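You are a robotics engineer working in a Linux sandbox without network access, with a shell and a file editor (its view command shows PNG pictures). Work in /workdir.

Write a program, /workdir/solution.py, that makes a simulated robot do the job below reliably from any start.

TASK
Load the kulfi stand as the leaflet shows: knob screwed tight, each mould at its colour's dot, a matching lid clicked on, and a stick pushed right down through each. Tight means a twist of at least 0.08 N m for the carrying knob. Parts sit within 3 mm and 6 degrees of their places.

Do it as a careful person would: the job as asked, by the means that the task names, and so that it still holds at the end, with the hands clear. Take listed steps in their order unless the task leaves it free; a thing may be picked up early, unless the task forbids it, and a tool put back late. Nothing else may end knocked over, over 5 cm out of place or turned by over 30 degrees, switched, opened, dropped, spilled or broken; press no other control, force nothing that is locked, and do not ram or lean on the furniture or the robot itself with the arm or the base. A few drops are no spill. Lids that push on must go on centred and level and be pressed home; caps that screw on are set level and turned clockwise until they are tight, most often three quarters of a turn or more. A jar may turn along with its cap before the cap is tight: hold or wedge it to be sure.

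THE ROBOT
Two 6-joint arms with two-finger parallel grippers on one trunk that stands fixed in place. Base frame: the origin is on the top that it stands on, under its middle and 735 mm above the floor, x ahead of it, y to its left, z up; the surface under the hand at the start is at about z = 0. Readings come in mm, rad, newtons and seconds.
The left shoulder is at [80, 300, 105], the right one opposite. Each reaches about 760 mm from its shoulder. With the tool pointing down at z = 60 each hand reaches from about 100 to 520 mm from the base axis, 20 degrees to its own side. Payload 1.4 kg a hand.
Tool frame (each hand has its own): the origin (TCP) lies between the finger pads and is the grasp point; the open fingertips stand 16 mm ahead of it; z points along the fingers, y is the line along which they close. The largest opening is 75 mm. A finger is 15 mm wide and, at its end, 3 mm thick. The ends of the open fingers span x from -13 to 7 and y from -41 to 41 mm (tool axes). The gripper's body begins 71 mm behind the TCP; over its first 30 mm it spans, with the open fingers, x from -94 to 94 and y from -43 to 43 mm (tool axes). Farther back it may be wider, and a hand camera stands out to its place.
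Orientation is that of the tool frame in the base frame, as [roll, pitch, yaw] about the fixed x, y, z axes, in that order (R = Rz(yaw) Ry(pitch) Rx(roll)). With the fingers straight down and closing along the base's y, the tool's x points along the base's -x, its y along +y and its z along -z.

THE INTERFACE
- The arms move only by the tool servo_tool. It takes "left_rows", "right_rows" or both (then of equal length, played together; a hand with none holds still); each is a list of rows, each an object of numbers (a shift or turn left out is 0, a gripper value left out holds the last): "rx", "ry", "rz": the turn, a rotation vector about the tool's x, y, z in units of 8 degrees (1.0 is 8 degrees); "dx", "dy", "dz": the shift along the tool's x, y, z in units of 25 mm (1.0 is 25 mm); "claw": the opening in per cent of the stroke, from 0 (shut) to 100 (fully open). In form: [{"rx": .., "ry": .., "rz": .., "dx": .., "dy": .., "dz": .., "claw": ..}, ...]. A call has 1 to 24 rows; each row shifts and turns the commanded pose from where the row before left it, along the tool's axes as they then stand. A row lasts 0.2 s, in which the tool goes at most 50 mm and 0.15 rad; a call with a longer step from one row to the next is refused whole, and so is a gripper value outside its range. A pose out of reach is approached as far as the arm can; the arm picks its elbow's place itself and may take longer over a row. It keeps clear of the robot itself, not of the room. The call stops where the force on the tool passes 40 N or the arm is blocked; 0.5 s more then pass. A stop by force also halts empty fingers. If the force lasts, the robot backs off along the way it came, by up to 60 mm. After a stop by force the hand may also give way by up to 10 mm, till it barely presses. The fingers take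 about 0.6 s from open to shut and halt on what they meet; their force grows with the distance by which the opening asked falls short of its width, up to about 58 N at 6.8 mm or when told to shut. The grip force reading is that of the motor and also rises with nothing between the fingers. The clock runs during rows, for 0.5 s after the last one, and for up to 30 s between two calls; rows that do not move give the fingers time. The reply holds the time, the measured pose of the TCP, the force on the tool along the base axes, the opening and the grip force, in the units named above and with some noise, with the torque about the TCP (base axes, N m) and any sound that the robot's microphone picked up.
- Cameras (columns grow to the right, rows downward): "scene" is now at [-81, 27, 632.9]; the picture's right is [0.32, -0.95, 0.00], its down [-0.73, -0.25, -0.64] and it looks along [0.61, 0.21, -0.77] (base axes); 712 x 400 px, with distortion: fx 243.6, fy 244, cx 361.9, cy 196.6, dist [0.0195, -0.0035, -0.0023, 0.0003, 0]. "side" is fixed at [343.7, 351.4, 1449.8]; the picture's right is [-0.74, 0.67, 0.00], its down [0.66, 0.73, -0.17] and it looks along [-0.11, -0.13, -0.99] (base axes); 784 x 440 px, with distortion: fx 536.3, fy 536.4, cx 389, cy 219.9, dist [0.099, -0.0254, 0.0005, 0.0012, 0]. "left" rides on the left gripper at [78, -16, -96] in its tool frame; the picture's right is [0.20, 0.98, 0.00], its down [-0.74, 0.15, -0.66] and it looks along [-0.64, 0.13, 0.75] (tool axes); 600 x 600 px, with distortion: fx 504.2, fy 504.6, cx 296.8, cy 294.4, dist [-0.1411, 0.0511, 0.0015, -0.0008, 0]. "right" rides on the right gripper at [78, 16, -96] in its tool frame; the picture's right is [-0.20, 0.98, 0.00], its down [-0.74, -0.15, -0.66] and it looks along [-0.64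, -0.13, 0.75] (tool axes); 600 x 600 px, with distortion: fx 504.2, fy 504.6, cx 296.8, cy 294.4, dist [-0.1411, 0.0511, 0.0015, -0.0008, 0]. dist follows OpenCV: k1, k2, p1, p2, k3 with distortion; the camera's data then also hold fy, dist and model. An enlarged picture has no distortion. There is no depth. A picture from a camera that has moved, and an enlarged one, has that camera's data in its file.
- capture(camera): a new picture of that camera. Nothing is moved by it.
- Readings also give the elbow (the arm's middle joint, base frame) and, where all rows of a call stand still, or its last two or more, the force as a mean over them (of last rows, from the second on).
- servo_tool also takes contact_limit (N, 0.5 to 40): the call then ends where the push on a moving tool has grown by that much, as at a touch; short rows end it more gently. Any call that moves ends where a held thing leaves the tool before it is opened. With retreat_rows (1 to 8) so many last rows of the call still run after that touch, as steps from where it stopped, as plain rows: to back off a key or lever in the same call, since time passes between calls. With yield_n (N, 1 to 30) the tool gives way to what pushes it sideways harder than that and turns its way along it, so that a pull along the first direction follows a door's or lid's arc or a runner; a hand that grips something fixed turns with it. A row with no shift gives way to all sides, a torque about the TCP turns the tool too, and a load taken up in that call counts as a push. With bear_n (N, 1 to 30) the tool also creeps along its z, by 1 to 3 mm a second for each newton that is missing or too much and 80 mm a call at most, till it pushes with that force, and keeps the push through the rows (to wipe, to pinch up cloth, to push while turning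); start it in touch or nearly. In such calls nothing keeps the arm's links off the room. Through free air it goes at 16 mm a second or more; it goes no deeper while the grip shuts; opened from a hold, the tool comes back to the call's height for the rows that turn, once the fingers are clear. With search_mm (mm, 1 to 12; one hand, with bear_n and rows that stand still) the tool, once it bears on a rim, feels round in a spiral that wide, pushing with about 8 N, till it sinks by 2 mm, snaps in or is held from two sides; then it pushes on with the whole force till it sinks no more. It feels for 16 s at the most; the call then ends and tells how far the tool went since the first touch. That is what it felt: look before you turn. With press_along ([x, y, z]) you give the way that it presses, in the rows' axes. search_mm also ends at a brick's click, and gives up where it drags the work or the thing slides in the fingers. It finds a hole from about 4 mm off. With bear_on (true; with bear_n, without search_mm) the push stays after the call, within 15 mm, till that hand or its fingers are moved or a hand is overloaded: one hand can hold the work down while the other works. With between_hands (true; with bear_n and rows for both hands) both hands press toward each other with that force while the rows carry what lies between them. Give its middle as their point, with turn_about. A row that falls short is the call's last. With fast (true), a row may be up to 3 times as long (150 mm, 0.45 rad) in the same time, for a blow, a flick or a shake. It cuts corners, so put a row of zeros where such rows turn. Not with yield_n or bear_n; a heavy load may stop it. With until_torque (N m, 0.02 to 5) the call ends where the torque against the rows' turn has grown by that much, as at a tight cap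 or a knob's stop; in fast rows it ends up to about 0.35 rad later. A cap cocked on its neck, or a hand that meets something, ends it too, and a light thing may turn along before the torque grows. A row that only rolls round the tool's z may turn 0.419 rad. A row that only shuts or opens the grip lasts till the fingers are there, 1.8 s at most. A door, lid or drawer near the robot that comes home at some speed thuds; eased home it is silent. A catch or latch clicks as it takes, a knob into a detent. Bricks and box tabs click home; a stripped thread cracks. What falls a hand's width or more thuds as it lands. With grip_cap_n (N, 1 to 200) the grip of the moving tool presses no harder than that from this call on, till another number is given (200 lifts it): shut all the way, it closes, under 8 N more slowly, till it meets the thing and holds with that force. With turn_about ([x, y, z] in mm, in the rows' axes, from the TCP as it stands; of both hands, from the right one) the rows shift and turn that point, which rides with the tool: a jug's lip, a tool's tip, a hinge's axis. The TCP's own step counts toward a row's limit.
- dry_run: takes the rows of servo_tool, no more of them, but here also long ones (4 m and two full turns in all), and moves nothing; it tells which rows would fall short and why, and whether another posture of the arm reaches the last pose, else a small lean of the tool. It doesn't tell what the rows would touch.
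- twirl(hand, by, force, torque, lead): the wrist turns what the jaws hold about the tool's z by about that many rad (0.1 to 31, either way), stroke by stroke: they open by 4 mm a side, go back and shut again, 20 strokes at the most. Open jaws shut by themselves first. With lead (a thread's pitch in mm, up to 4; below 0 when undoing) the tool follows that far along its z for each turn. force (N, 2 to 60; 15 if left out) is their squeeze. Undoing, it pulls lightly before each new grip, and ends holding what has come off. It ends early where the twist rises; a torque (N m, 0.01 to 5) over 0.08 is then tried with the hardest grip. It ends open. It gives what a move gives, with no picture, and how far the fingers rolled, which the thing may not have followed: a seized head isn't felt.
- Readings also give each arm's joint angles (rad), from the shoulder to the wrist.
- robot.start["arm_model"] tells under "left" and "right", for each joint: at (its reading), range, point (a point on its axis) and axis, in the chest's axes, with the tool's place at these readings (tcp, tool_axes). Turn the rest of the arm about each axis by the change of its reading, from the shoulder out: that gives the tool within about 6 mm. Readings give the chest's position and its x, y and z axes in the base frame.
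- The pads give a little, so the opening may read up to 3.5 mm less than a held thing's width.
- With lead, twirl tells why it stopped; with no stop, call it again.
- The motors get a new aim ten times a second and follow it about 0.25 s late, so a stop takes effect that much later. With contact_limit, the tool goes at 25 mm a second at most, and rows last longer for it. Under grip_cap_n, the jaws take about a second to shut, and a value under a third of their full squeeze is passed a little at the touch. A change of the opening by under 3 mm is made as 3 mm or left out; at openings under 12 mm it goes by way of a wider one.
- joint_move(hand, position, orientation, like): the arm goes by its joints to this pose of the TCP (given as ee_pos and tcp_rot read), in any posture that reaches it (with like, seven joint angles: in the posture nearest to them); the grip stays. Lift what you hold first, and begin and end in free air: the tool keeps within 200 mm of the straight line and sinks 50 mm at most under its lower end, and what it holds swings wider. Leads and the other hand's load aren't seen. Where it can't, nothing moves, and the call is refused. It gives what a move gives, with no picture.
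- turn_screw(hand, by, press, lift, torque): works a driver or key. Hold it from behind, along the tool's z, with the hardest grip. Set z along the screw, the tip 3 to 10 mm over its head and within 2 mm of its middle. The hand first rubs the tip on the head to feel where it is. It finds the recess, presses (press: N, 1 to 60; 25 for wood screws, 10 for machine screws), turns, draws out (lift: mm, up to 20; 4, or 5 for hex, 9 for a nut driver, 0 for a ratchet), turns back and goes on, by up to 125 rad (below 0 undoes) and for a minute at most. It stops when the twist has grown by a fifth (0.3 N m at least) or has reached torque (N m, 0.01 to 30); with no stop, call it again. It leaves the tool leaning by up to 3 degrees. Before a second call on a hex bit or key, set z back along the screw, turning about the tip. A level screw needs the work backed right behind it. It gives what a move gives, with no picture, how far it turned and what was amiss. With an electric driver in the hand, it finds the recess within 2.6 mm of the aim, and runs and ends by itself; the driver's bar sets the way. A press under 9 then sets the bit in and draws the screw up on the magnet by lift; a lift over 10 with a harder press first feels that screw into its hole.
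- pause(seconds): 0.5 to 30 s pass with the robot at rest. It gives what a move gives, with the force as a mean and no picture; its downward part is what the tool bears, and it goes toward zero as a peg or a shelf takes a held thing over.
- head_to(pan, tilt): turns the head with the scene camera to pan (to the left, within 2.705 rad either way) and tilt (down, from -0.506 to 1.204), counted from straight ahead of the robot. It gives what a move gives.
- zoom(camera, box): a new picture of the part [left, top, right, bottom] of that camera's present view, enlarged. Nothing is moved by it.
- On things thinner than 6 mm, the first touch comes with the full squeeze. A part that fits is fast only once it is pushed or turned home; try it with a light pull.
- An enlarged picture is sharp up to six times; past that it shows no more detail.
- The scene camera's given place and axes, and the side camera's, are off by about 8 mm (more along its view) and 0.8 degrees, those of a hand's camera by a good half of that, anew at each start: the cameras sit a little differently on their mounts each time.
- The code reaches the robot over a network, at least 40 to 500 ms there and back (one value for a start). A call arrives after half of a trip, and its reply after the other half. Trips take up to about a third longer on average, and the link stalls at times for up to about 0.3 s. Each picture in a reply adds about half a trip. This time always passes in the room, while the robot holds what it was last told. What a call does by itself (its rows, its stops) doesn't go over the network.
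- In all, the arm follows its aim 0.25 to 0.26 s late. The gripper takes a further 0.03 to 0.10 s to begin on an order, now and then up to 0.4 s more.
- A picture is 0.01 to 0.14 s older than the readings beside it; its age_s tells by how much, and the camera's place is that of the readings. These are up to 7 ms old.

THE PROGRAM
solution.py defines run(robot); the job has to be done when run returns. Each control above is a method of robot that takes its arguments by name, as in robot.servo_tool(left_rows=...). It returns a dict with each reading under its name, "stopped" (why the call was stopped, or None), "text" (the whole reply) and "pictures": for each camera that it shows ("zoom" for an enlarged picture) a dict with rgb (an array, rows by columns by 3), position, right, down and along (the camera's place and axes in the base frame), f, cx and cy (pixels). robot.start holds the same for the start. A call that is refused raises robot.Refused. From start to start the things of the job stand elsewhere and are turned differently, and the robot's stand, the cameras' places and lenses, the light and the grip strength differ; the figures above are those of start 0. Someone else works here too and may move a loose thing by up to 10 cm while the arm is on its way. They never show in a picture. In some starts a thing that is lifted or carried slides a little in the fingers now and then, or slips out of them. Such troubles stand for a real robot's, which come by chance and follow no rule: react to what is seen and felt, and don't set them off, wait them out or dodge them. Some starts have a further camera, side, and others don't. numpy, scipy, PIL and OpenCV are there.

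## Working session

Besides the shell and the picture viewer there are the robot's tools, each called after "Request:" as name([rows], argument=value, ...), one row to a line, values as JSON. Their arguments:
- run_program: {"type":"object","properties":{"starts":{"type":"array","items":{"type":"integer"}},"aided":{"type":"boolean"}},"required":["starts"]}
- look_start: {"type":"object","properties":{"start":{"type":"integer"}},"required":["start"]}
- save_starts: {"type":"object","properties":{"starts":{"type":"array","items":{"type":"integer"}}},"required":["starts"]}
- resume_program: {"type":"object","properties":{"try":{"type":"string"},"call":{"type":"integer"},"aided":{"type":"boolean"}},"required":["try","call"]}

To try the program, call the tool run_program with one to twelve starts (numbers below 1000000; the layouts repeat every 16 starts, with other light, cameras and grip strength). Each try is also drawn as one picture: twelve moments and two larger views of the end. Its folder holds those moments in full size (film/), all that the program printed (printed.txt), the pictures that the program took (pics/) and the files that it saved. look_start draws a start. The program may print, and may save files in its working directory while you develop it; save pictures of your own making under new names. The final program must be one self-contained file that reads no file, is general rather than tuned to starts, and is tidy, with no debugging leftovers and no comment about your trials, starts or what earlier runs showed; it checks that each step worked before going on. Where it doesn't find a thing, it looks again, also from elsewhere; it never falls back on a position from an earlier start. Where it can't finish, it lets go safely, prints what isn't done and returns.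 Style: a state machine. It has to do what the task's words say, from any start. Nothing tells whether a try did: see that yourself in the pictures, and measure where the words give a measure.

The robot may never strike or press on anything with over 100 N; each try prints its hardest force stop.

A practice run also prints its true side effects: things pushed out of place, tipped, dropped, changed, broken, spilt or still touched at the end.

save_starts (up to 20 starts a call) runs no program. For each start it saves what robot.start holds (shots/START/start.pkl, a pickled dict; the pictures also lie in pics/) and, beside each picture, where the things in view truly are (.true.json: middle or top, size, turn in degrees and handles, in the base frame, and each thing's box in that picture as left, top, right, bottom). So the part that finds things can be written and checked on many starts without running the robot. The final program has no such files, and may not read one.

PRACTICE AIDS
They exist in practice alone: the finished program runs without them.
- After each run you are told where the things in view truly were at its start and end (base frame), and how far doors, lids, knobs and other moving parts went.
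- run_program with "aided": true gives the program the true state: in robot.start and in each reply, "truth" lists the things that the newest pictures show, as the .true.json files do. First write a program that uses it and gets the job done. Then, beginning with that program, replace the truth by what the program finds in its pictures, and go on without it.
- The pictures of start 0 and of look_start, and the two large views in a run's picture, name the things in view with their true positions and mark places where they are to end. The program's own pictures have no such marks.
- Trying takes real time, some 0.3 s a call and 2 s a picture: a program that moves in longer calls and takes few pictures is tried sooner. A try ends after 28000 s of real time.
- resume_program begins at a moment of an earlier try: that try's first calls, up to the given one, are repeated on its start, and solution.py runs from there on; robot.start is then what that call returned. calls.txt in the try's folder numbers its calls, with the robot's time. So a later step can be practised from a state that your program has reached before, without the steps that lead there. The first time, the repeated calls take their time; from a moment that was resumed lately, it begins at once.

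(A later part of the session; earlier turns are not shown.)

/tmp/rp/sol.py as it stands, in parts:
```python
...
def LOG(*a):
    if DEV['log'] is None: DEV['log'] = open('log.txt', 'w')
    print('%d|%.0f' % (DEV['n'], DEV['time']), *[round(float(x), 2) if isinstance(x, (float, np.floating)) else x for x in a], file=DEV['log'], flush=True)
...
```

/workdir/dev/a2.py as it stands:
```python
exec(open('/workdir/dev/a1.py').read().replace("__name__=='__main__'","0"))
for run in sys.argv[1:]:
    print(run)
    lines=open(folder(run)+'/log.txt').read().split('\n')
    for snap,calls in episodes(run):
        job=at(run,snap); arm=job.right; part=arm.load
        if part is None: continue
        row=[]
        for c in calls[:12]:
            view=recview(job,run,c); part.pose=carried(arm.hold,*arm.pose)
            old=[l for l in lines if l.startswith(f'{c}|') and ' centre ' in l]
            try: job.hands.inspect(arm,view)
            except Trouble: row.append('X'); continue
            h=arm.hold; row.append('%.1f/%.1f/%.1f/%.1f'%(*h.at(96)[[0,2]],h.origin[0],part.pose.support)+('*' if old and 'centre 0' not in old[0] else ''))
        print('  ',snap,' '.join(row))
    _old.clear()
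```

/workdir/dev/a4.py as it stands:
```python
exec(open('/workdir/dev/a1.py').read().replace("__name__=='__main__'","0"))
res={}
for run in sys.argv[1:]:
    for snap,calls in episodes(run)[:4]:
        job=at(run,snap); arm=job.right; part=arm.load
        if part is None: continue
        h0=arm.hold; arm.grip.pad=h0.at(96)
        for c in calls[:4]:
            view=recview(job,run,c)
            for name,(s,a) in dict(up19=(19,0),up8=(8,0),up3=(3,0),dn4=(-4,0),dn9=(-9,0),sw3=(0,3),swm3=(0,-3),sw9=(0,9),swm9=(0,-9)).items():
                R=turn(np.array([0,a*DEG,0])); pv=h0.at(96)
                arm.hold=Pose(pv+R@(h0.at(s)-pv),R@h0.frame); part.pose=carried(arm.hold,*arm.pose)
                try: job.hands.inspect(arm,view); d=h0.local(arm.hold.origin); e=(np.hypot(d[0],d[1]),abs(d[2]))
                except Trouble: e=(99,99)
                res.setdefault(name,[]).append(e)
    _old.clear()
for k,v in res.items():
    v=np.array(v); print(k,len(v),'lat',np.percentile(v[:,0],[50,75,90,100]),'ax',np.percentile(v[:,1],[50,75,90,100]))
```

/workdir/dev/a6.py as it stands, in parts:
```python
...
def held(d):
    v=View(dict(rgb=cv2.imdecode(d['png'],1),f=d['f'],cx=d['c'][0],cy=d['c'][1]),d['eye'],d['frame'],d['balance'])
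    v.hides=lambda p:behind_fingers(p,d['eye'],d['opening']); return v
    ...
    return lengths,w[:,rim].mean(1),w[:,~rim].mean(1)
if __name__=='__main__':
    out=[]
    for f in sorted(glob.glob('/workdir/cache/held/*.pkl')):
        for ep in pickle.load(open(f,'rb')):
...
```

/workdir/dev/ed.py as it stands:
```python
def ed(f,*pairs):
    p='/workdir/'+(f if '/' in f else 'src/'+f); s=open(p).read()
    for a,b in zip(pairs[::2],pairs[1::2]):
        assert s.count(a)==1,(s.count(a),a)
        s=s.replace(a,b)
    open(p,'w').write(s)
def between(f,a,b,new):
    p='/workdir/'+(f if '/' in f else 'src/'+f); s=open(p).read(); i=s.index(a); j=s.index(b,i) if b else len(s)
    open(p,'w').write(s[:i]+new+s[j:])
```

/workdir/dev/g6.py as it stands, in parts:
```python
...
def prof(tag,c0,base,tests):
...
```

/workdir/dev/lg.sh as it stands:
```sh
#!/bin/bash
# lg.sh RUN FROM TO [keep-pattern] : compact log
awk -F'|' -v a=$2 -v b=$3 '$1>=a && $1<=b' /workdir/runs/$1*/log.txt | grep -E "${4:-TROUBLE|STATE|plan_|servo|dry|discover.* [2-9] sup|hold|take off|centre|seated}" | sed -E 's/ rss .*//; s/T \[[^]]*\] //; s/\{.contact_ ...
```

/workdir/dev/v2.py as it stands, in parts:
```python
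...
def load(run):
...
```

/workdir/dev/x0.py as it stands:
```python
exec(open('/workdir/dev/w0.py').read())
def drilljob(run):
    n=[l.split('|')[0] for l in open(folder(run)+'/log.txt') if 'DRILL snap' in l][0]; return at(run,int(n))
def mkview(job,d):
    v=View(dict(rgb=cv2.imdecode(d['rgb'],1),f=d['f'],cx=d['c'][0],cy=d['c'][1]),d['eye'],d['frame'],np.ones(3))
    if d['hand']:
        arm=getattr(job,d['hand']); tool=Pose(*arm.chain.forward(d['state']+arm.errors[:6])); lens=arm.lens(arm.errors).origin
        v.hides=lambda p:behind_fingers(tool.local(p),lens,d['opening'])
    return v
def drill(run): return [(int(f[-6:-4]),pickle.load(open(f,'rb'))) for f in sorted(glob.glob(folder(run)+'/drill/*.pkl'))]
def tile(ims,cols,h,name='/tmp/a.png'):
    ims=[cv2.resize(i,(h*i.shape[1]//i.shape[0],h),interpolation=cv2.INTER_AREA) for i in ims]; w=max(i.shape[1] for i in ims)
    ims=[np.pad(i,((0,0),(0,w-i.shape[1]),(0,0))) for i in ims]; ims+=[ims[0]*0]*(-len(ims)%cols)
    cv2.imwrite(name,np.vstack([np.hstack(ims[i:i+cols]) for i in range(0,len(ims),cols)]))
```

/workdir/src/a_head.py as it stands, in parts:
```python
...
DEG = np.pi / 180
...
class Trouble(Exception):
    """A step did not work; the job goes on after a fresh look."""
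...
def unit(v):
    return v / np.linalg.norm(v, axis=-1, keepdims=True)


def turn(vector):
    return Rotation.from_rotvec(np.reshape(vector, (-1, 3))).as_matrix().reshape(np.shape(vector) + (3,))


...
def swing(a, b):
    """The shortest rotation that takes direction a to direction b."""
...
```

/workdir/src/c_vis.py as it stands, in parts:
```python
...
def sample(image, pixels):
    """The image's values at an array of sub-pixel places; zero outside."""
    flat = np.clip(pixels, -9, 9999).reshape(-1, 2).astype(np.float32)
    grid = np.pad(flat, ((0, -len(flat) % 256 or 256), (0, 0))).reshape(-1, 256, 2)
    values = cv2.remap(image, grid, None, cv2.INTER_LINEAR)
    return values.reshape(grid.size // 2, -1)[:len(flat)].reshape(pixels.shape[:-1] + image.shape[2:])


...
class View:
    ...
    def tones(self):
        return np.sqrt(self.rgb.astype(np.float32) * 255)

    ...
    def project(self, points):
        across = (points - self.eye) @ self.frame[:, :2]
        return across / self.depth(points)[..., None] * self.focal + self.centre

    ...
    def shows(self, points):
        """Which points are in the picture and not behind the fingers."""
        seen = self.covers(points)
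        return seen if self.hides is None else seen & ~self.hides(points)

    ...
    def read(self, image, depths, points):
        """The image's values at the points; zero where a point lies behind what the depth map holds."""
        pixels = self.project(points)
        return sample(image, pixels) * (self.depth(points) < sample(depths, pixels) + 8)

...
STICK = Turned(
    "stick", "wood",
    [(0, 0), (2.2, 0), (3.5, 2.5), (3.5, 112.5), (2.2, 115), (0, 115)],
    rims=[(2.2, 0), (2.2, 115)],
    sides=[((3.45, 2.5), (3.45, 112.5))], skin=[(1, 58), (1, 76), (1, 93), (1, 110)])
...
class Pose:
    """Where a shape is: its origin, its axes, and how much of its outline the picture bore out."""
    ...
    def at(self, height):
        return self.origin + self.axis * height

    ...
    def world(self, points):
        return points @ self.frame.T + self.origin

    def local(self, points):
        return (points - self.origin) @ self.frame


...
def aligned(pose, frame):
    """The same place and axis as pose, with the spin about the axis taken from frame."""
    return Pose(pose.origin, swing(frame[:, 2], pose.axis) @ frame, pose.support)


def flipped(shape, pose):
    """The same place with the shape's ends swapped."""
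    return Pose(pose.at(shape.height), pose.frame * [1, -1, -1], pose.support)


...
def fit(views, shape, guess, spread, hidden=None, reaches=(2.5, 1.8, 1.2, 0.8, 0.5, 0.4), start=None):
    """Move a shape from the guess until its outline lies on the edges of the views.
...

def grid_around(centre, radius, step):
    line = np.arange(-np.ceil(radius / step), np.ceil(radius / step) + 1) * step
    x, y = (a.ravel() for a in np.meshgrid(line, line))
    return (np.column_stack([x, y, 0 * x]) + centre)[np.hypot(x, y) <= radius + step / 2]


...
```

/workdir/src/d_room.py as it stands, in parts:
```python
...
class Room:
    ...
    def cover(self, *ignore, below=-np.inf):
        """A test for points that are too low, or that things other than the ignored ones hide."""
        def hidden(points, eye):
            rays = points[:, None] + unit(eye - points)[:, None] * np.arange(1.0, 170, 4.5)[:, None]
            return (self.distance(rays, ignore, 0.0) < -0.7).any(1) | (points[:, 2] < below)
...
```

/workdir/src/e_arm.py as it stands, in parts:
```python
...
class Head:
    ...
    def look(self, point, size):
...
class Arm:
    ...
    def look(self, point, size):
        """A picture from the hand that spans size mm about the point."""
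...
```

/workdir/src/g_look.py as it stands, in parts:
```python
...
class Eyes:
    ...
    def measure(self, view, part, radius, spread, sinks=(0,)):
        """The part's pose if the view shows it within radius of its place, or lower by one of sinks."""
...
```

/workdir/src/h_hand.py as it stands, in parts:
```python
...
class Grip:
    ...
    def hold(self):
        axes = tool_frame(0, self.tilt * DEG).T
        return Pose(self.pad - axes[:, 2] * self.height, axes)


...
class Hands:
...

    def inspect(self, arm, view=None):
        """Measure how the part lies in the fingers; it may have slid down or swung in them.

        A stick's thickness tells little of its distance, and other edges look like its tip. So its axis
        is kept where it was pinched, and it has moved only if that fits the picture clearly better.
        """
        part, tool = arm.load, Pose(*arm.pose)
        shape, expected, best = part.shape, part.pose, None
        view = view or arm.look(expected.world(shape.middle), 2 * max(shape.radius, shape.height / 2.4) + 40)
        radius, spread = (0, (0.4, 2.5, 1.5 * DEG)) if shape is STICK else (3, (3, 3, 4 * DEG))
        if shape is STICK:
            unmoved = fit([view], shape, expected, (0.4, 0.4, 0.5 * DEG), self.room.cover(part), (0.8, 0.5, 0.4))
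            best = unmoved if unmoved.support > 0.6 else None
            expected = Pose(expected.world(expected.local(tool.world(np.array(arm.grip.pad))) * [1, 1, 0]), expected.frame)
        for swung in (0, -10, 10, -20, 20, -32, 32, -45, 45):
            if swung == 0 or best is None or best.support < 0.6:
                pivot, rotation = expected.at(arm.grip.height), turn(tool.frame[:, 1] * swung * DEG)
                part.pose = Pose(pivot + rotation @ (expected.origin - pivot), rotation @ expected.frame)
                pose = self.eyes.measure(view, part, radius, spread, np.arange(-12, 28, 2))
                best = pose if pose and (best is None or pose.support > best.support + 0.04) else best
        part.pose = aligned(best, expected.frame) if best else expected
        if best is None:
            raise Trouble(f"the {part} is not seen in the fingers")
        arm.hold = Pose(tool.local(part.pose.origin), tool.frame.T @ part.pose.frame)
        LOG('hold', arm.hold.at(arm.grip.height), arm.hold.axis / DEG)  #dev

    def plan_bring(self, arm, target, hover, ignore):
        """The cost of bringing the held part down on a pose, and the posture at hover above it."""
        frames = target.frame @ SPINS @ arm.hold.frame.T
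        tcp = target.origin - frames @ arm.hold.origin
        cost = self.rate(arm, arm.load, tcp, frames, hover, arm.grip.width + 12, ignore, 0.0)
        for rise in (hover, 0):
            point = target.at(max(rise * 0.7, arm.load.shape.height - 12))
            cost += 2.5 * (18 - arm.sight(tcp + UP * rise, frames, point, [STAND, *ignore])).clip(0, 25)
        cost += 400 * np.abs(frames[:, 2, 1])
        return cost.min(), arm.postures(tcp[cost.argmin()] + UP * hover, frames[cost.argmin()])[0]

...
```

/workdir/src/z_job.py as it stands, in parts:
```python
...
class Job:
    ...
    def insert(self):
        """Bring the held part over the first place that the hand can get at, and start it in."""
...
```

```bash
cd /workdir; cat > dev/a7.py <<'EOF'
import pickle,numpy as np
D=pickle.load(open('/tmp/prof.pkl','rb'))
def det(L,rim,fl,th,k,pen):
    before=np.r_[np.zeros(4),np.maximum.accumulate(rim)[:-4]]
    s=np.cumsum(fl-th)*0.4+k*(rim-pen*before); return L[s.argmax()]
for th in (0.4,0.5,0.6,0.7):
  for k in (1,2,3,5):
    row=[]
    for pen in (0,0.5,1):
        e=np.array([det(*d[3:],th,k,pen) for d in D]); f=np.array([d[2]==0 for d in D])
        row.append('%3d/%2d'%((abs(e)>2).sum(),(abs(e[f])>2).sum()))
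    print(th,k,row)
for d in D:
    e=det(*d[3:],0.5,3,0.5)
    if abs(e)>2: print(d[:3],round(e,1),end='; ')
EOF
python3 dev/a7.py
```

```text
0.4 1 ['615/108', '604/108', '567/108']
0.4 2 ['607/108', '458/71', '241/15']
0.4 3 ['556/95', '278/14', '156/ 8']
0.4 5 ['431/34', '184/ 8', ' 91/ 5']
0.5 1 ['593/108', '557/108', '479/104']
0.5 2 ['535/100', '301/39', '147/ 8']
0.5 3 ['446/58', '181/ 8', ' 87/ 5']
0.5 5 ['317/13', '124/ 8', ' 52/ 4']
0.6 1 ['549/108', '464/106', '264/50']
0.6 2 ['411/62', '160/10', ' 83/ 6']
0.6 3 ['303/26', '107/ 8', ' 53/ 4']
0.6 5 ['232/ 8', ' 73/ 4', ' 32/ 3']
0.7 1 ['471/107', '257/51', '108/10']
0.7 2 ['262/37', ' 85/ 8', ' 41/ 4']
0.7 3 ['178/10', ' 56/ 4', ' 26/ 4']
0.7 5 ['151/ 8', ' 44/ 4', ' 20/ 3']
('030_start65', 885, 2) 7.6; ('030_start65', 885, 3) 8.0; ('030_start65', 940, 2) 8.8; ('030_start65', 940, 3) 8.4; ('030_start65', 940, 4) 4.0; ('030_start65', 971, 4) 16.0; ('030_start65', 971, 5) 11.6; ('030_start65', 1005, 2) 8.8; ('030_start65', 1005, 4) 8.4; ('030_start67', 934, 2) 5.2; ('030_start67', 934, 5) 3.6; ('030_start67', 934, 6) 9.2; ('030_start67', 1002, 3) 14.8; ('030_start67', 1033, 2) 4.4; ('030_start67', 1067, 0) 3.6; ('030_start67', 1067, 1) 3.2; ('030_start67', 1067, 2) 3.6; ('030_start69', 974, 2) 11.6; ('030_start69', 1029, 3) 6.8; ('030_start69', 1029, 5) 4.0; ('030_start69', 1029, 6) 17.2; ('030_start69', 1063, 0) 13.6; ('030_start69', 1094, 2) 12.4; ('030_start70', 909, 3) 4.0; ('030_start70', 909, 4) 8.8; ('030_start70', 972, 2) 4.8; ('030_start70', 972, 4) 13.2; ('030_start70', 1042, 2) 12.8; ('030_start70', 1042, 3) 13.2; ('030_start72', 874, 3) 15.6; ('030_start72', 874, 4) 10.8; ('030_start72', 912, 2) 5.2; ('030_start72', 912, 4) 7.6; ('030_start72', 912, 5) 15.2; ('030_start72', 1009, 5) 11.2; ('030_start72',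 1009, 6) 12.0; ('030_start72', 1052, 2) 13.6; ('030_start72', 1052, 3) 12.4; ('030_start72', 1052, 4) 9.6; ('030_start73', 969, 3) 10.0; ('030_start73', 969, 4) 10.4; ('030_start73', 998, 5) 12.8; ('030_start73', 998, 6) 12.8; ('030_start73', 1035, 5) 10.4; ('030_start73', 1069, 5) 11.2; ('030_start73', 1101, 2) 5.2; ('030_start73', 1101, 5) 16.4; ('030_start74', 822, 3) 7.2; ('030_start74', 849, 1) 4.8; ('030_start74', 849, 2) 10.0; ('030_start74', 878, 4) 13.2; ('030_start74', 908, 2) 10.4; ('030_start74', 908, 4) 10.8; ('030_start74', 943, 2) 10.8; ('030_start74', 970, 2) 9.2; ('030_start74', 970, 3) 9.2; ('030_start74', 970, 4) 8.8; ('030_start74', 970, 5) 9.2; ('030_start74', 970, 6) 13.2; ('030_start78', 831, 3) 7.2; ('030_start78', 860, 1) 6.0; ('030_start78', 860, 5) 7.2; ('030_start78', 894, 5) 14.0; ('030_start78', 925, 2) 12.4; ('030_start78', 925, 3) 12.0; ('030_start78', 925, 4) 17.2; ('030_start78', 925, 5) 16.8; ('030_start78', 963, 2) 2.4; ('030_start78', 963, 3) 15.6; ('030_start78', 992, 3) 12.8; ('030_start78', 992, 4) 12.4; ('030_start78', 992, 5) 8.0; ('030_start79', 861, 6) 15.2; ('030_start79', 897, 5) 9.6; ('030_start79', 929, 2) 11.2; ('030_start79', 991, 3) 2.8; ('030_start79', 991, 4) 3.6; ('030_start79', 1023, 0) 6.0; ('030_start79', 1023, 4) 10.0; ('031_start80', 1020, 2) 3.2; ('031_start80', 1020, 3) 16.4; ('031_start80', 1051, 2) 3.2; ('031_start80', 1051, 3) 8.4; ('031_start80', 1051, 4) 5.2; ('031_start80', 1051, 6) 4.0; ('031_start80', 1094, 3) 14.0; ('031_start80', 1122, 4) 4.4; ('031_start80', 1122, 5) 15.2; ('031_start80', 1191, 0) 2.4; ('031_start80', 1191, 2) 2.8; ('031_start80', 1191, 4) 14.0; ('031_start81', 849, 1) 6.4; ('031_start81', 849, 4) 17.2; ('031_start81', 882, 1) 7.6; ('031_start81', 882, 2) 3.2; ('031_start81', 882, 3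) 6.8; ('031_start81', 1051, 6) 14.4; ('031_start81', 1086, 0) 8.4; ('031_start81', 1086, 1) 8.4; ('031_start81', 1086, 2) 8.4; ('031_start81', 1086, 3) 21.2; ('031_start81', 1086, 4) 20.0; ('031_start81', 1086, 5) 13.2; ('031_start81', 1086, 6) 8.4; ('031_start81', 1120, 0) 5.2; ('031_start81', 1120, 4) 7.6; ('031_start81', 1120, 5) 14.4; ('031_start82', 892, 2) 10.0; ('031_start82', 892, 5) 7.2; ('031_start82', 892, 7) 10.0; ('031_start82', 929, 6) 4.0; ('031_start82', 929, 7) 9.2; ('031_start82', 1024, 5) 10.4; ('031_start82', 1024, 6) 14.4; ('031_start82', 1060, 2) 9.2; ('031_start82', 1060, 3) 10.8; ('031_start84', 875, 7) 8.8; ('031_start84', 913, 5) 6.0; ('031_start84', 945, 1) 5.6; ('031_start84', 945, 2) 4.0; ('031_start84', 1010, 1) 15.6; ('031_start84', 1010, 2) 13.6; ('031_start84', 1010, 3) 14.0; ('031_start84', 1010, 4) 17.2; ('031_start84', 1010, 5) 12.4; ('031_start84', 1010, 6) 11.6; ('031_start84', 1010, 7) 10.8; ('031_start87', 873, 4) 4.4; ('031_start87', 873, 6) 9.2; ('031_start87', 873, 7) 4.4; ('031_start87', 923, 5) 15.2; ('031_start87', 954, 2) 12.4; ('031_start87', 954, 3) 10.0; ('031_start87', 954, 4) 10.4; ('031_start87', 986, 0) 4.0; ('031_start87', 1019, 4) 7.6; ('031_start87', 1050, 2) 13.2; ('031_start87', 1050, 3) 14.0; ('031_start88', 888, 2) 7.2; ('031_start88', 888, 3) 7.6; ('031_start88', 888, 6) 4.8; ('031_start88', 888, 7) 20.0; ('031_start88', 923, 2) 2.4; ('031_start88', 923, 4) 7.2; ('031_start88', 923, 5) 10.0; ('031_start88', 923, 6) 8.4; ('031_start88', 958, 2) 15.6; ('031_start88', 990, 2) 14.8; ('031_start88', 990, 3) 7.2; ('031_start88', 990, 4) 5.6; ('031_start88', 990, 5) 3.2; ('031_start88', 990, 7) 14.8; ('031_start88', 1029, 2) 9.6; ('031_start88', 1065, 3) 6.8; ('031_start88', 1065, 4) 7.2; ('031_start88', 1065, 5) 14.4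; ('031_start91', 861, 3) 13.2; ('031_start91', 925, 2) 2.8; ('031_start91', 925, 5) 8.8; ('031_start91', 999, 1) 20.8; ('031_start92', 842, 3) 14.0; ('031_start92', 842, 5) 7.6; ('031_start92', 842, 6) 3.6; ('031_start92', 879, 5) 8.0; ('031_start92', 910, 2) 8.8; ('031_start92', 910, 3) 9.2; ('031_start92', 910, 4) 12.4; ('031_start92', 942, 4) 8.4; ('031_start92', 972, 2) 11.2; ('031_start92', 1003, 0) 4.8; ('031_start92', 1003, 4) 8.8; ('031_start92', 1003, 5) 9.2; ('031_start92', 1003, 6) 8.0; ('031_start93', 911, 6) 6.8; ('031_start93', 945, 5) 10.4; ('031_start93', 945, 6) 10.4; ('031_start93', 986, 5) 8.4; ('031_start93', 1054, 3) 11.6; ('031_start93', 1087, 3) 6.0; ('031_start93', 1087, 6) 10.8; ('031_start93', 1087, 7) 10.0; 
```

```bash
cd /workdir; cat > dev/a8.py <<'EOF'
exec(open('/workdir/dev/a6.py').read().replace("__name__=='__main__'","0"))
out=[]
for f in sorted(glob.glob('/workdir/cache/held/*.pkl')):
    for ep in pickle.load(open(f,'rb')):
        h=Pose(*ep['hold'])
        for k,d in enumerate(ep['views']):
            if d['dipped']: continue
            v=held(d); p=fit([v],STICK,h,(0.4,2.5,1.5*DEG)); L=np.arange(-30,30,0.25)
            u=v.project(p.origin-p.axis*L[:,None]); ref=L[np.argmin(np.linalg.norm(u-v.project(h.origin),axis=1))]
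            side=unit(np.cross(p.axis,p.origin-v.eye)); X=np.arange(-7,7.01,0.25); L=np.arange(-40,40,0.25)
            P=p.origin-p.axis*(L+ref)[:,None,None]+side*X[:,None]
            out.append((os.path.basename(f)[:-4],ep['snap'],k,sample(v.rgb,v.project(P))))
pickle.dump(out,open('/tmp/strips.pkl','wb'))
rng=np.random.default_rng(0); sel=rng.permutation(len(out))[:84]
tile([out[i][3][::-1,:,::-1].copy() for i in sel],28,320)
EOF
python3 dev/a8.py
```

```text
(no output)
```

View /tmp/a.png

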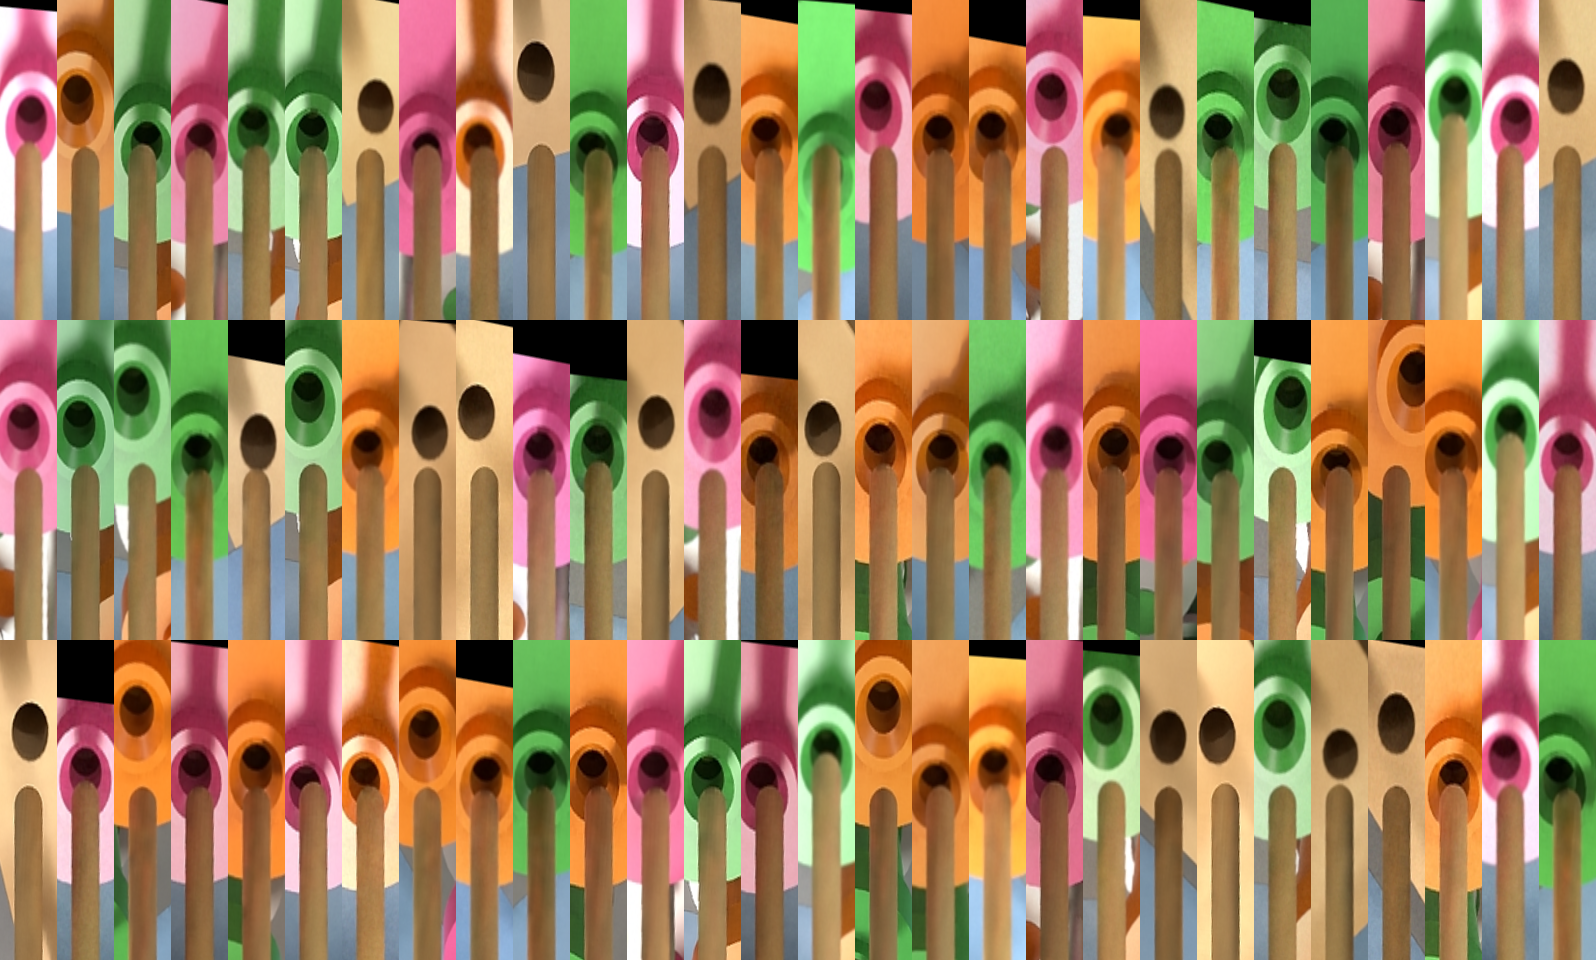

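```bash
cd /workdir; cat > dev/a9.py <<'EOF'
import pickle,numpy as np,collections
D=pickle.load(open('/tmp/strips.pkl','rb')); L=np.arange(-40,40,0.25)
def steps(s,w=6):
    c=np.sqrt(s[:,24:33].astype(float)*255).mean(1); return L[w:-w],np.linalg.norm(c[2*w:]-c[:-2*w],axis=1)
def det(s,T,w):
    l,st=steps(s,w); i=np.argmax(st>T); j=i+np.argmax(st[i:i+2*w]); return l[j],st[j],st[:max(i-2*w,1)].max()
for w in (3,4,6):
  for T in (12,15,18,22,26,30):
    ep=collections.defaultdict(list)
    for r,s,k,im in D: ep[r,s].append(det(im,T,w)[0])
    e=np.concatenate([np.array(v)-np.median(v) for v in ep.values()])
    print(w,T,(e<-1.5).sum(),(e>1.5).sum(),np.round(np.percentile(abs(e),[50,90,99]),2),np.round(np.percentile([np.median(v) for v in ep.values()],[0,5,50,95,100]),1))
EOF
python3 dev/a9.py
```

```text
3 12 17 3 [0.25 1.   6.19] [-1.5  1.7  2.9  4.2 10.2]
3 15 5 0 [0.25 0.75 1.44] [ 1.5  2.   3.   4.4 10.5]
3 18 3 0 [0.25 0.62 1.  ] [ 1.8  2.   3.2  4.5 10.8]
3 22 0 0 [0.19 0.5  0.75] [ 2.   2.2  3.2  4.5 11. ]
3 26 0 0 [0.12 0.5  0.75] [ 2.   2.3  3.2  4.5 11.2]
3 30 0 0 [0.12 0.5  0.75] [ 2.   2.3  3.2  4.5 11.2]
4 12 39 17 [ 0.25  1.25 11.69] [-13.    1.5   2.8   4.2  10.5]
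4 15 12 3 [0.25 0.75 5.63] [-1.5  2.   3.   4.2 10.8]
4 18 6 3 [0.25 0.75 4.88] [-1.1  2.   3.1  4.5 11. ]
4 22 1 0 [0.25 0.62 1.  ] [ 1.8  2.2  3.2  4.5 11.2]
4 26 0 0 [0.25 0.62 1.  ] [ 1.8  2.2  3.2  4.5 11.2]
4 30 0 1 [0.25 0.62 1.  ] [ 1.8  2.4  3.4  4.7 11.2]
6 12 93 65 [ 0.25  6.46 19.46] [-15.2  -7.8   2.4   3.8  11. ]
6 15 38 29 [ 0.25  1.71 12.38] [-15.2  -0.    2.8   4.1  11.2]
6 18 18 30 [ 0.25  1.5  12.35] [-1.8  2.   2.8  4.2 11.2]
6 22 6 27 [0.25 1.25 3.96] [-1.8  2.   2.9  4.2 11.2]
6 26 5 23 [0.25 1.25 1.88] [ 1.5  2.   3.   4.5 11.2]
6 30 7 30 [0.25 1.38 1.88] [ 1.5  2.   3.   4.5 11.2]
```

```bash
cd /workdir; cat src/d_room.py | sed -n 1,144p; grep -n "def swing" -A8 src/a_head.py
```

```text
# ---------------------------------------------------------------- the room

@dataclass(eq=False)
class Part:
    shape: Turned
    colour: str
    pose: Pose
    ring: int = None        # the ring that it stands in or over
    done: bool = False      # fitted and checked
    lost: bool = False      # not where it was last seen
    home: bool = False      # felt or heard to go home
    setbacks: int = 0       # how often a step with it has failed

    def lose(self):
        self.ring, self.done, self.lost, self.home = None, False, True, False

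    def __str__(self):
        return f"{self.colour} {self.shape.name}" if self.colour in FLAVOURS else self.shape.name


@dataclass(eq=False)
class Box:
    low: np.ndarray
    high: np.ndarray


class Room:
    """What is known of the table: the stand, the parts, and what else the hands must keep off."""

    CELL = 2.0
    CORNER = np.array([0.0, -560.0])

    def __init__(self):
        self.stand = None
        self.parts = []
        self.holders = []       # the mould rack and the stick block
        self.leaflet = np.inf, 0.0      # x of its foot, y of its near end
        self.basket = np.inf    # y of its near rim
        self.bare = np.zeros((280, 610), bool)

    def all(self, shape):
        return [part for part in self.parts if part.shape is shape]

    def in_ring(self, shape, ring):
        return next((part for part in self.all(shape) if part.ring == ring), None)

    def seat(self, shape, ring):
        """Where a part of this shape belongs."""
        if shape is KNOB:
            return Pose(self.stand.at(KNOB_SEAT - DECK), self.stand.frame)
        if shape is MOULD:
            return Pose(self.stand.world(STAND.rings[ring] + UP * (MOULD_SEAT - DECK)), self.stand.frame)
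        if shape is LID:
            top, depth = self.in_ring(MOULD, ring).pose.at(MOULD.height), MOULD.height - LID_SEAT
        else:
            top, depth = self.in_ring(LID, ring).pose.at(LID.height), LID_SEAT + LID.height - STICK_SEAT
        return Pose(top - self.stand.axis * depth, self.stand.frame)

    def offset(self, part):
        """How far the top of a fitted part is aside of its place and above it, and how far it leans."""
        seat = self.seat(part.shape, part.ring)
        x, y, z = seat.local(part.pose.at(part.shape.height))
        return np.hypot(x, y), z - part.shape.height, lean(part.pose.axis @ seat.frame)

    def sits(self, part, leeway=0.0):
        """Whether a fitted part is down in its place, as far as a picture can tell; its seat centres it."""
        aside, above, leaning = self.offset(part)
        return aside < 4.5 + leeway and -4 - leeway < above < 2.6 + leeway and leaning < (5 + leeway) * DEG

    def shift_stand(self, common, own=()):
        """Move the stand and what is fitted in it by a common rigid motion, or each by its own."""
        def moved(thing, pose):
            move = own[thing] if thing in own else common
            return carried(pose, move.origin, move.frame)

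        self.stand = moved(STAND, self.stand)
        for part in self.parts:
            if part.done:
                part.pose = moved(part, part.pose)

    def cells(self):
        x, y = np.indices(self.bare.shape) * self.CELL + self.CORNER[:, None, None]
        return np.dstack([x, y, 0 * x])

    def note_table(self, view):
        """Mark where the view shows the bare table top."""
        blue = view.paint("table", self.cells()) > 0.6
        self.bare |= cv2.erode(blue.astype(np.uint8), np.ones((3, 3), np.uint8)) > 0

    def elbow_room(self, points):
        """How far the bare table top reaches round each point; parts that rest on it don't count."""
        bare, cells = self.bare.copy(), self.cells()
        for part in self.parts:
            if part.pose.world(part.shape.hull)[:, 2].min() < BOARD / 2 and not part.lost:
                bare |= np.linalg.norm(cells - part.pose.world(part.shape.middle), axis=-1) < 34
        reach = cv2.distanceTransform(bare.astype(np.uint8), cv2.DIST_L2, 5) * self.CELL
        return sample(reach, (points[..., 1::-1] - self.CORNER[::-1]) / self.CELL)

    def note_fixtures(self):
        """Place the holders round their parts, the leaflet behind them and the basket beside them."""
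        self.holders = []
        for shape, rim in ((MOULD, [33, 33, 0]), (STICK, [23, 24, 0])):
            feet = [p.pose.origin * [1, 1, 0] for p in self.all(shape) if lean(p.pose.axis) < 10 * DEG]
            feet = [foot for foot in feet if gap(foot, np.median(feet, 0)) < 130]
            if feet:
                self.holders.append(Box(np.min(feet, 0) - rim, np.max(feet, 0) + rim + UP * HOLDER))
                if shape is MOULD and len(feet) > 3:
                    self.basket = np.max(feet, 0)[1] + 70
        places = np.array([p.pose.origin for p in self.all(MOULD) + self.all(LID)] + [np.zeros(3)])
        self.leaflet = max(places[:, 0].max() + 35, self.stand.origin[0] + 123), self.stand.origin[1] + 285

    def distance(self, points, ignore=(), beyond=40.0):
        """How far the points are from the nearest thing on the table; at most beyond."""
        flat = points.reshape(-1, 3)
        nearest = np.full(len(flat), beyond)
        things = [(part.shape, part.pose) for part in self.parts if part not in ignore and not part.lost]
        top = max([POST_TOP] + [pose.at(shape.height)[2] for shape, pose in things])
        low = np.flatnonzero(flat[:, 2] < top + 10 + beyond)
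        x, y, z = flat[low].T
        for shape, pose in things + [(STAND, self.stand)] * (self.stand is not None and STAND not in ignore):
            ends, reach = np.array([pose.origin, pose.at(shape.height)]), shape.radius + beyond
            (x0, y0, _), (x1, y1, z1) = ends.min(0) - reach, ends.max(0) + reach
            near = low[(x > x0) & (x < x1) & (y > y0) & (y < y1) & (z < z1)]
            nearest[near] = np.minimum(nearest[near], shape.distance(*pose.local(flat[near]).T))
        for box in self.holders:
            if box not in ignore:
                nearest[low] = np.minimum(nearest[low], np.maximum(box.low - flat[low], flat[low] - box.high).max(1))
        return nearest.reshape(points.shape[:-1])

    def fence(self, points):
        """How far the points are from the leaflet, the basket, the trunk and the table's far side."""
        x, y, z = np.moveaxis(points, -1, 0)
        foot, end = self.leaflet
        leaflet = np.maximum(np.maximum((foot + 0.27 * z - x) * 0.96, end - y), z - 300)
        return np.min([leaflet, np.maximum(self.basket - y, z - 100), np.hypot(x, y) - 55, foot + 170 - x], 0)

    def cover(self, *ignore, below=-np.inf):
        """A test for points that are too low, or that things other than the ignored ones hide."""
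        def hidden(points, eye):
            rays = points[:, None] + unit(eye - points)[:, None] * np.arange(1.0, 170, 4.5)[:, None]
            return (self.distance(rays, ignore, 0.0) < -0.7).any(1) | (points[:, 2] < below)
        return hidden


63:def swing(a, b):
64-    """The shortest rotation that takes direction a to direction b."""
65-    normal = np.cross(a, b)
66-    size = np.linalg.norm(normal)
67-    if size < 1e-9:
68-        return np.eye(3) if a @ b > 0 else np.diag([1.0, -1.0, -1.0])
69-    return turn(normal / size * np.arctan2(size, a @ b))
70-
71-
```

```bash
cd /workdir; python3 - <<'EOF'
import sys; sys.path.insert(0,'dev')
from ed import *
between('src/h_hand.py','    def inspect(self','    def plan_bring','''    def inspect(self, arm, view=None):
        """Measure how the part lies in the fingers; it may have slid down or swung in them.

        A stick's thickness tells little of its distance, so its axis is kept where it was pinched.
        """
        part, tool = arm.load, Pose(*arm.pose)
        shape, expected, best = part.shape, part.pose, None
        view = view or arm.look(expected.world(shape.middle), 2 * max(shape.radius, shape.height / 2.4) + 40)
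        radius, spread, pinch = 3, (3, 3, 4 * DEG), expected.at(arm.grip.height)
        if shape is STICK:
            x, y, z = expected.local(tool.world(np.array(arm.grip.pad)))
            expected, pinch = replace(expected, origin=expected.world([x, y, 0])), expected.world([x, y, z])
            radius, spread = 0, (0.4, 0.8, 1.5 * DEG)
            best = fit([view], shape, expected, (0.4, 0.4, 0.5 * DEG), self.room.cover(part), (1.2, 0.8, 0.5, 0.4))
            best = best if best.support > 0.6 else None
        for swung in (0, -10, 10, -20, 20, -32, 32, -45, 45):
            if best is None or best.support < 0.6:
                part.pose = turned(expected, pinch, turn(tool.frame[:, 1] * swung * DEG))
                pose = self.eyes.measure(view, part, radius, spread, (0,) if shape is STICK else np.arange(-12, 28, 2))
                best = pose if pose and (best is None or pose.support > best.support + 0.05) else best
        if best and shape is STICK:
            best = match_tip(view, best, pinch, self.room.cover(part))
        part.pose = aligned(best, expected.frame) if best else expected
        if best is None:
            raise Trouble(f"the {part} is not seen in the fingers")
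        arm.hold = Pose(tool.local(part.pose.origin), tool.frame.T @ part.pose.frame)
        LOG('hold', arm.hold.at(arm.grip.height), arm.hold.axis / DEG)  #dev

''')
ed('src/c_vis.py','''def flipped(shape, pose):''','''def turned(pose, pivot, rotation):
    return Pose(pivot + rotation @ (pose.origin - pivot), rotation @ pose.frame, pose.support)


def flipped(shape, pose):''',
'''def grid_around(centre''','''def match_tip(view, pose, pinch, hidden):
    """Slide a held stick, or swing it about the pinch, until its tip lies at the first step in colour along it."""
    lengths, (x, y, height) = np.arange(-40, 45, 0.25), pose.local(view.eye)
    line, across = pose.at(-lengths[:, None]), unit(np.cross(pose.axis, pose.origin - view.eye))
    colours = sample(view.tones(), view.project(line[:, None] + across * np.c_[-1:1:5j])).mean(1)
    shown = view.shows(line)
    steps = np.linalg.norm(colours[6:] - colours[:-6], axis=1) * shown[6:] * shown[:-6]
    first = np.argmax(steps > 24)
    extra = lengths[first + 3 + steps[first:first + 6].argmax()] - 2.2 * abs(height) / np.hypot(x, y)
    if steps[first] <= 24 or abs(extra) < 0.7 or extra < 0 and hidden(pose.at(-extra)[None], view.eye)[0]:
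        return pose
    options = []
    for share in np.linspace(0, 1, 5):
        slid = Pose(pose.at(-extra * share), pose.frame)
        tip = view.eye + (pose.at(-extra) - view.eye) * (height + extra * share) / (height + extra)
        guess = turned(slid, pinch, swing(unit(slid.origin - pinch), unit(tip - pinch)))
        found = fit([view], STICK, guess, (0.4, 0.4, 0.5 * DEG), hidden, (0.8, 0.5, 0.4))
        options.append((found.support - 0.05 * abs(share - (extra > 10)), found))
    return max(options, key=lambda option: option[0])[1]


def grid_around(centre''')
EOF
python3 dev/a2.py 031_start81 031_start87;  python3 dev/a4.py 031_start81 031_start87 031_start92
```

```text
031_start81
   849 -1.7/1.2/32.7/0.9 -1.5/1.1/32.7/0.9 -1.5/1.1/32.8/0.9 -1.5/1.2/32.8/0.9 -1.5/1.1/32.7/0.9 -1.5/1.2/32.7/0.8*
   882 -1.7/0.1/31.7/0.9 -1.9/0.2/31.5/0.9 -1.9/0.2/31.5/0.9 -1.9/0.2/31.4/0.8 -1.9/0.3/31.6/0.9 -1.9/0.4/31.8/0.9 -1.8/0.4/31.9/0.9 -1.8/0.4/31.8/0.9 -1.8/0.4/31.8/0.9* -1.8/0.5/31.7/0.9* -1.9/0.5/31.8/0.9 -1.9/0.5/31.8/0.9
   1000 -1.7/0.2/33.7/0.9 -1.8/0.2/34.1/0.9 -1.8/0.1/33.9/0.9 -1.8/0.2/33.7/0.9 -1.8/0.2/33.6/0.9 -1.9/0.2/33.6/0.9 -1.9/0.2/33.8/0.9 -1.8/0.2/33.7/0.9 -1.9/0.1/31.4/0.9* -1.9/0.1/33.5/0.9 -1.8/0.2/33.6/0.9 -1.8/0.2/33.6/0.9*
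   1051 -1.5/0.1/31.3/0.8 -1.9/0.3/31.1/0.9 -1.9/0.3/31.3/0.9 -1.9/0.3/31.3/0.9 -1.9/0.3/31.3/0.9 -1.9/0.3/31.3/0.9 -1.9/0.4/30.8/0.9 -1.9/0.4/31.4/0.9*
   1086 -2.4/-0.9/36.1/1.0 -2.4/-0.9/36.2/0.9 -2.3/-0.9/36.3/0.9 -2.3/-0.8/36.4/0.9 -2.3/-0.8/36.4/0.9 -2.3/-0.8/36.3/0.9 -2.3/-0.8/36.3/0.9 -2.3/-0.8/36.3/0.9*
   1120 -1.9/0.2/33.5/0.9 -1.9/0.1/33.6/0.9 -1.9/0.1/33.7/0.8 -1.9/0.1/33.8/0.9 -1.9/0.1/33.8/0.9 -1.9/0.1/33.8/0.9 -1.9/0.1/30.0/0.8*
031_start87
   873 -2.5/-1.3/29.2/0.9 -2.5/-1.4/29.2/0.9 -2.5/-1.5/29.3/0.8 -2.6/-1.5/29.4/0.8 -2.5/-1.6/29.3/0.8 -2.5/-1.6/29.3/0.8 -2.5/-1.6/29.3/0.8 -2.5/-1.6/29.3/0.8 -2.6/-1.6/29.4/0.8 -2.6/-1.6/29.4/0.8 -2.6/-1.7/29.3/0.8 -2.6/-1.7/29.3/0.8
   923 -2.0/-0.8/30.7/0.8 -2.4/-0.8/30.4/0.9 -2.4/-0.8/30.6/0.9 -2.2/-0.8/30.6/0.9 -2.2/-0.7/30.7/0.9 -2.2/-0.7/30.6/0.9 -2.6/-2.2/26.9/0.9*
   954 -2.2/-0.3/32.2/0.9 -2.2/-0.5/32.4/0.9 -2.2/-0.5/32.5/1.0 -2.2/-0.6/32.3/0.9 -2.2/-0.6/32.3/0.9 -2.2/-0.8/28.2/0.9*
   986 -2.4/-0.6/34.4/0.8 -2.3/-0.7/34.5/0.9 -2.3/-0.7/34.5/0.9 -2.3/-0.7/34.4/0.9 -2.3/-0.7/34.6/0.9 -2.3/-0.6/34.4/0.9 -2.3/-0.7/30.2/0.9*
   1019 -1.6/1.2/34.5/0.9 -1.7/1.1/35.0/0.9 -1.6/1.0/34.8/0.9 -1.6/1.0/34.7/0.9 -1.6/1.0/34.7/0.9 -1.8/1.0/29.5/0.9*
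   1050 -2.1/0.2/31.1/0.9 -2.1/0.1/31.0/1.0 -2.0/0.1/31.0/0.9 -2.1/0.1/31.0/0.8 -2.0/0.0/31.1/0.9*
up19 48 lat [0.38 0.57 4.4  7.3 ] ax [0.49 1.67 6.07 9.97]
up8 48 lat [2.95 4.5  5.55 6.46] ax [3.55 6.12 8.12 8.22]
up3 48 lat [1.28 1.95 2.81 3.03] ax [2.06 2.96 3.03 3.09]
dn4 48 lat [2.22 2.7  3.14 3.55] ax [3.95 3.99 4.01 4.04]
dn9 48 lat [4.44 5.91 6.32 7.01] ax [6.48 8.81 8.84 8.88]
sw3 48 lat [0.65 0.89 1.16 1.55] ax [0.13 0.18 1.62 1.8 ]
swm3 48 lat [0.51 0.77 1.01 1.37] ax [0.09 0.21 0.26 2.28]
sw9 48 lat [0.55 0.83 1.22 2.48] ax [0.09 0.23 0.42 4.14]
swm9 48 lat [ 0.58  0.79  1.17 30.77] ax [ 0.32  0.57  0.82 22.  ]
```

```bash
cd /workdir; python3 dev/a3.py 031_start87:923:5,6 031_start87:954:4,5 031_start87:986:5,6 031_start87:1019:4,5; for c in 923 954 986 1019; do dev/lg.sh 031_start87 $c $((c+22)) 'centre [12]'; done
```

```text
937|1574 centre 1 [ 0.46 0.73 65.41] 0.2
967|1617 centre 1 [ 0.6 0.54 64.48] 0.16
1000|1661 centre 1 [ 1.51 -1.19 65.41] 0.4
1032|1705 centre 1 [-0.66 -0.01 65.42] 0.28
```

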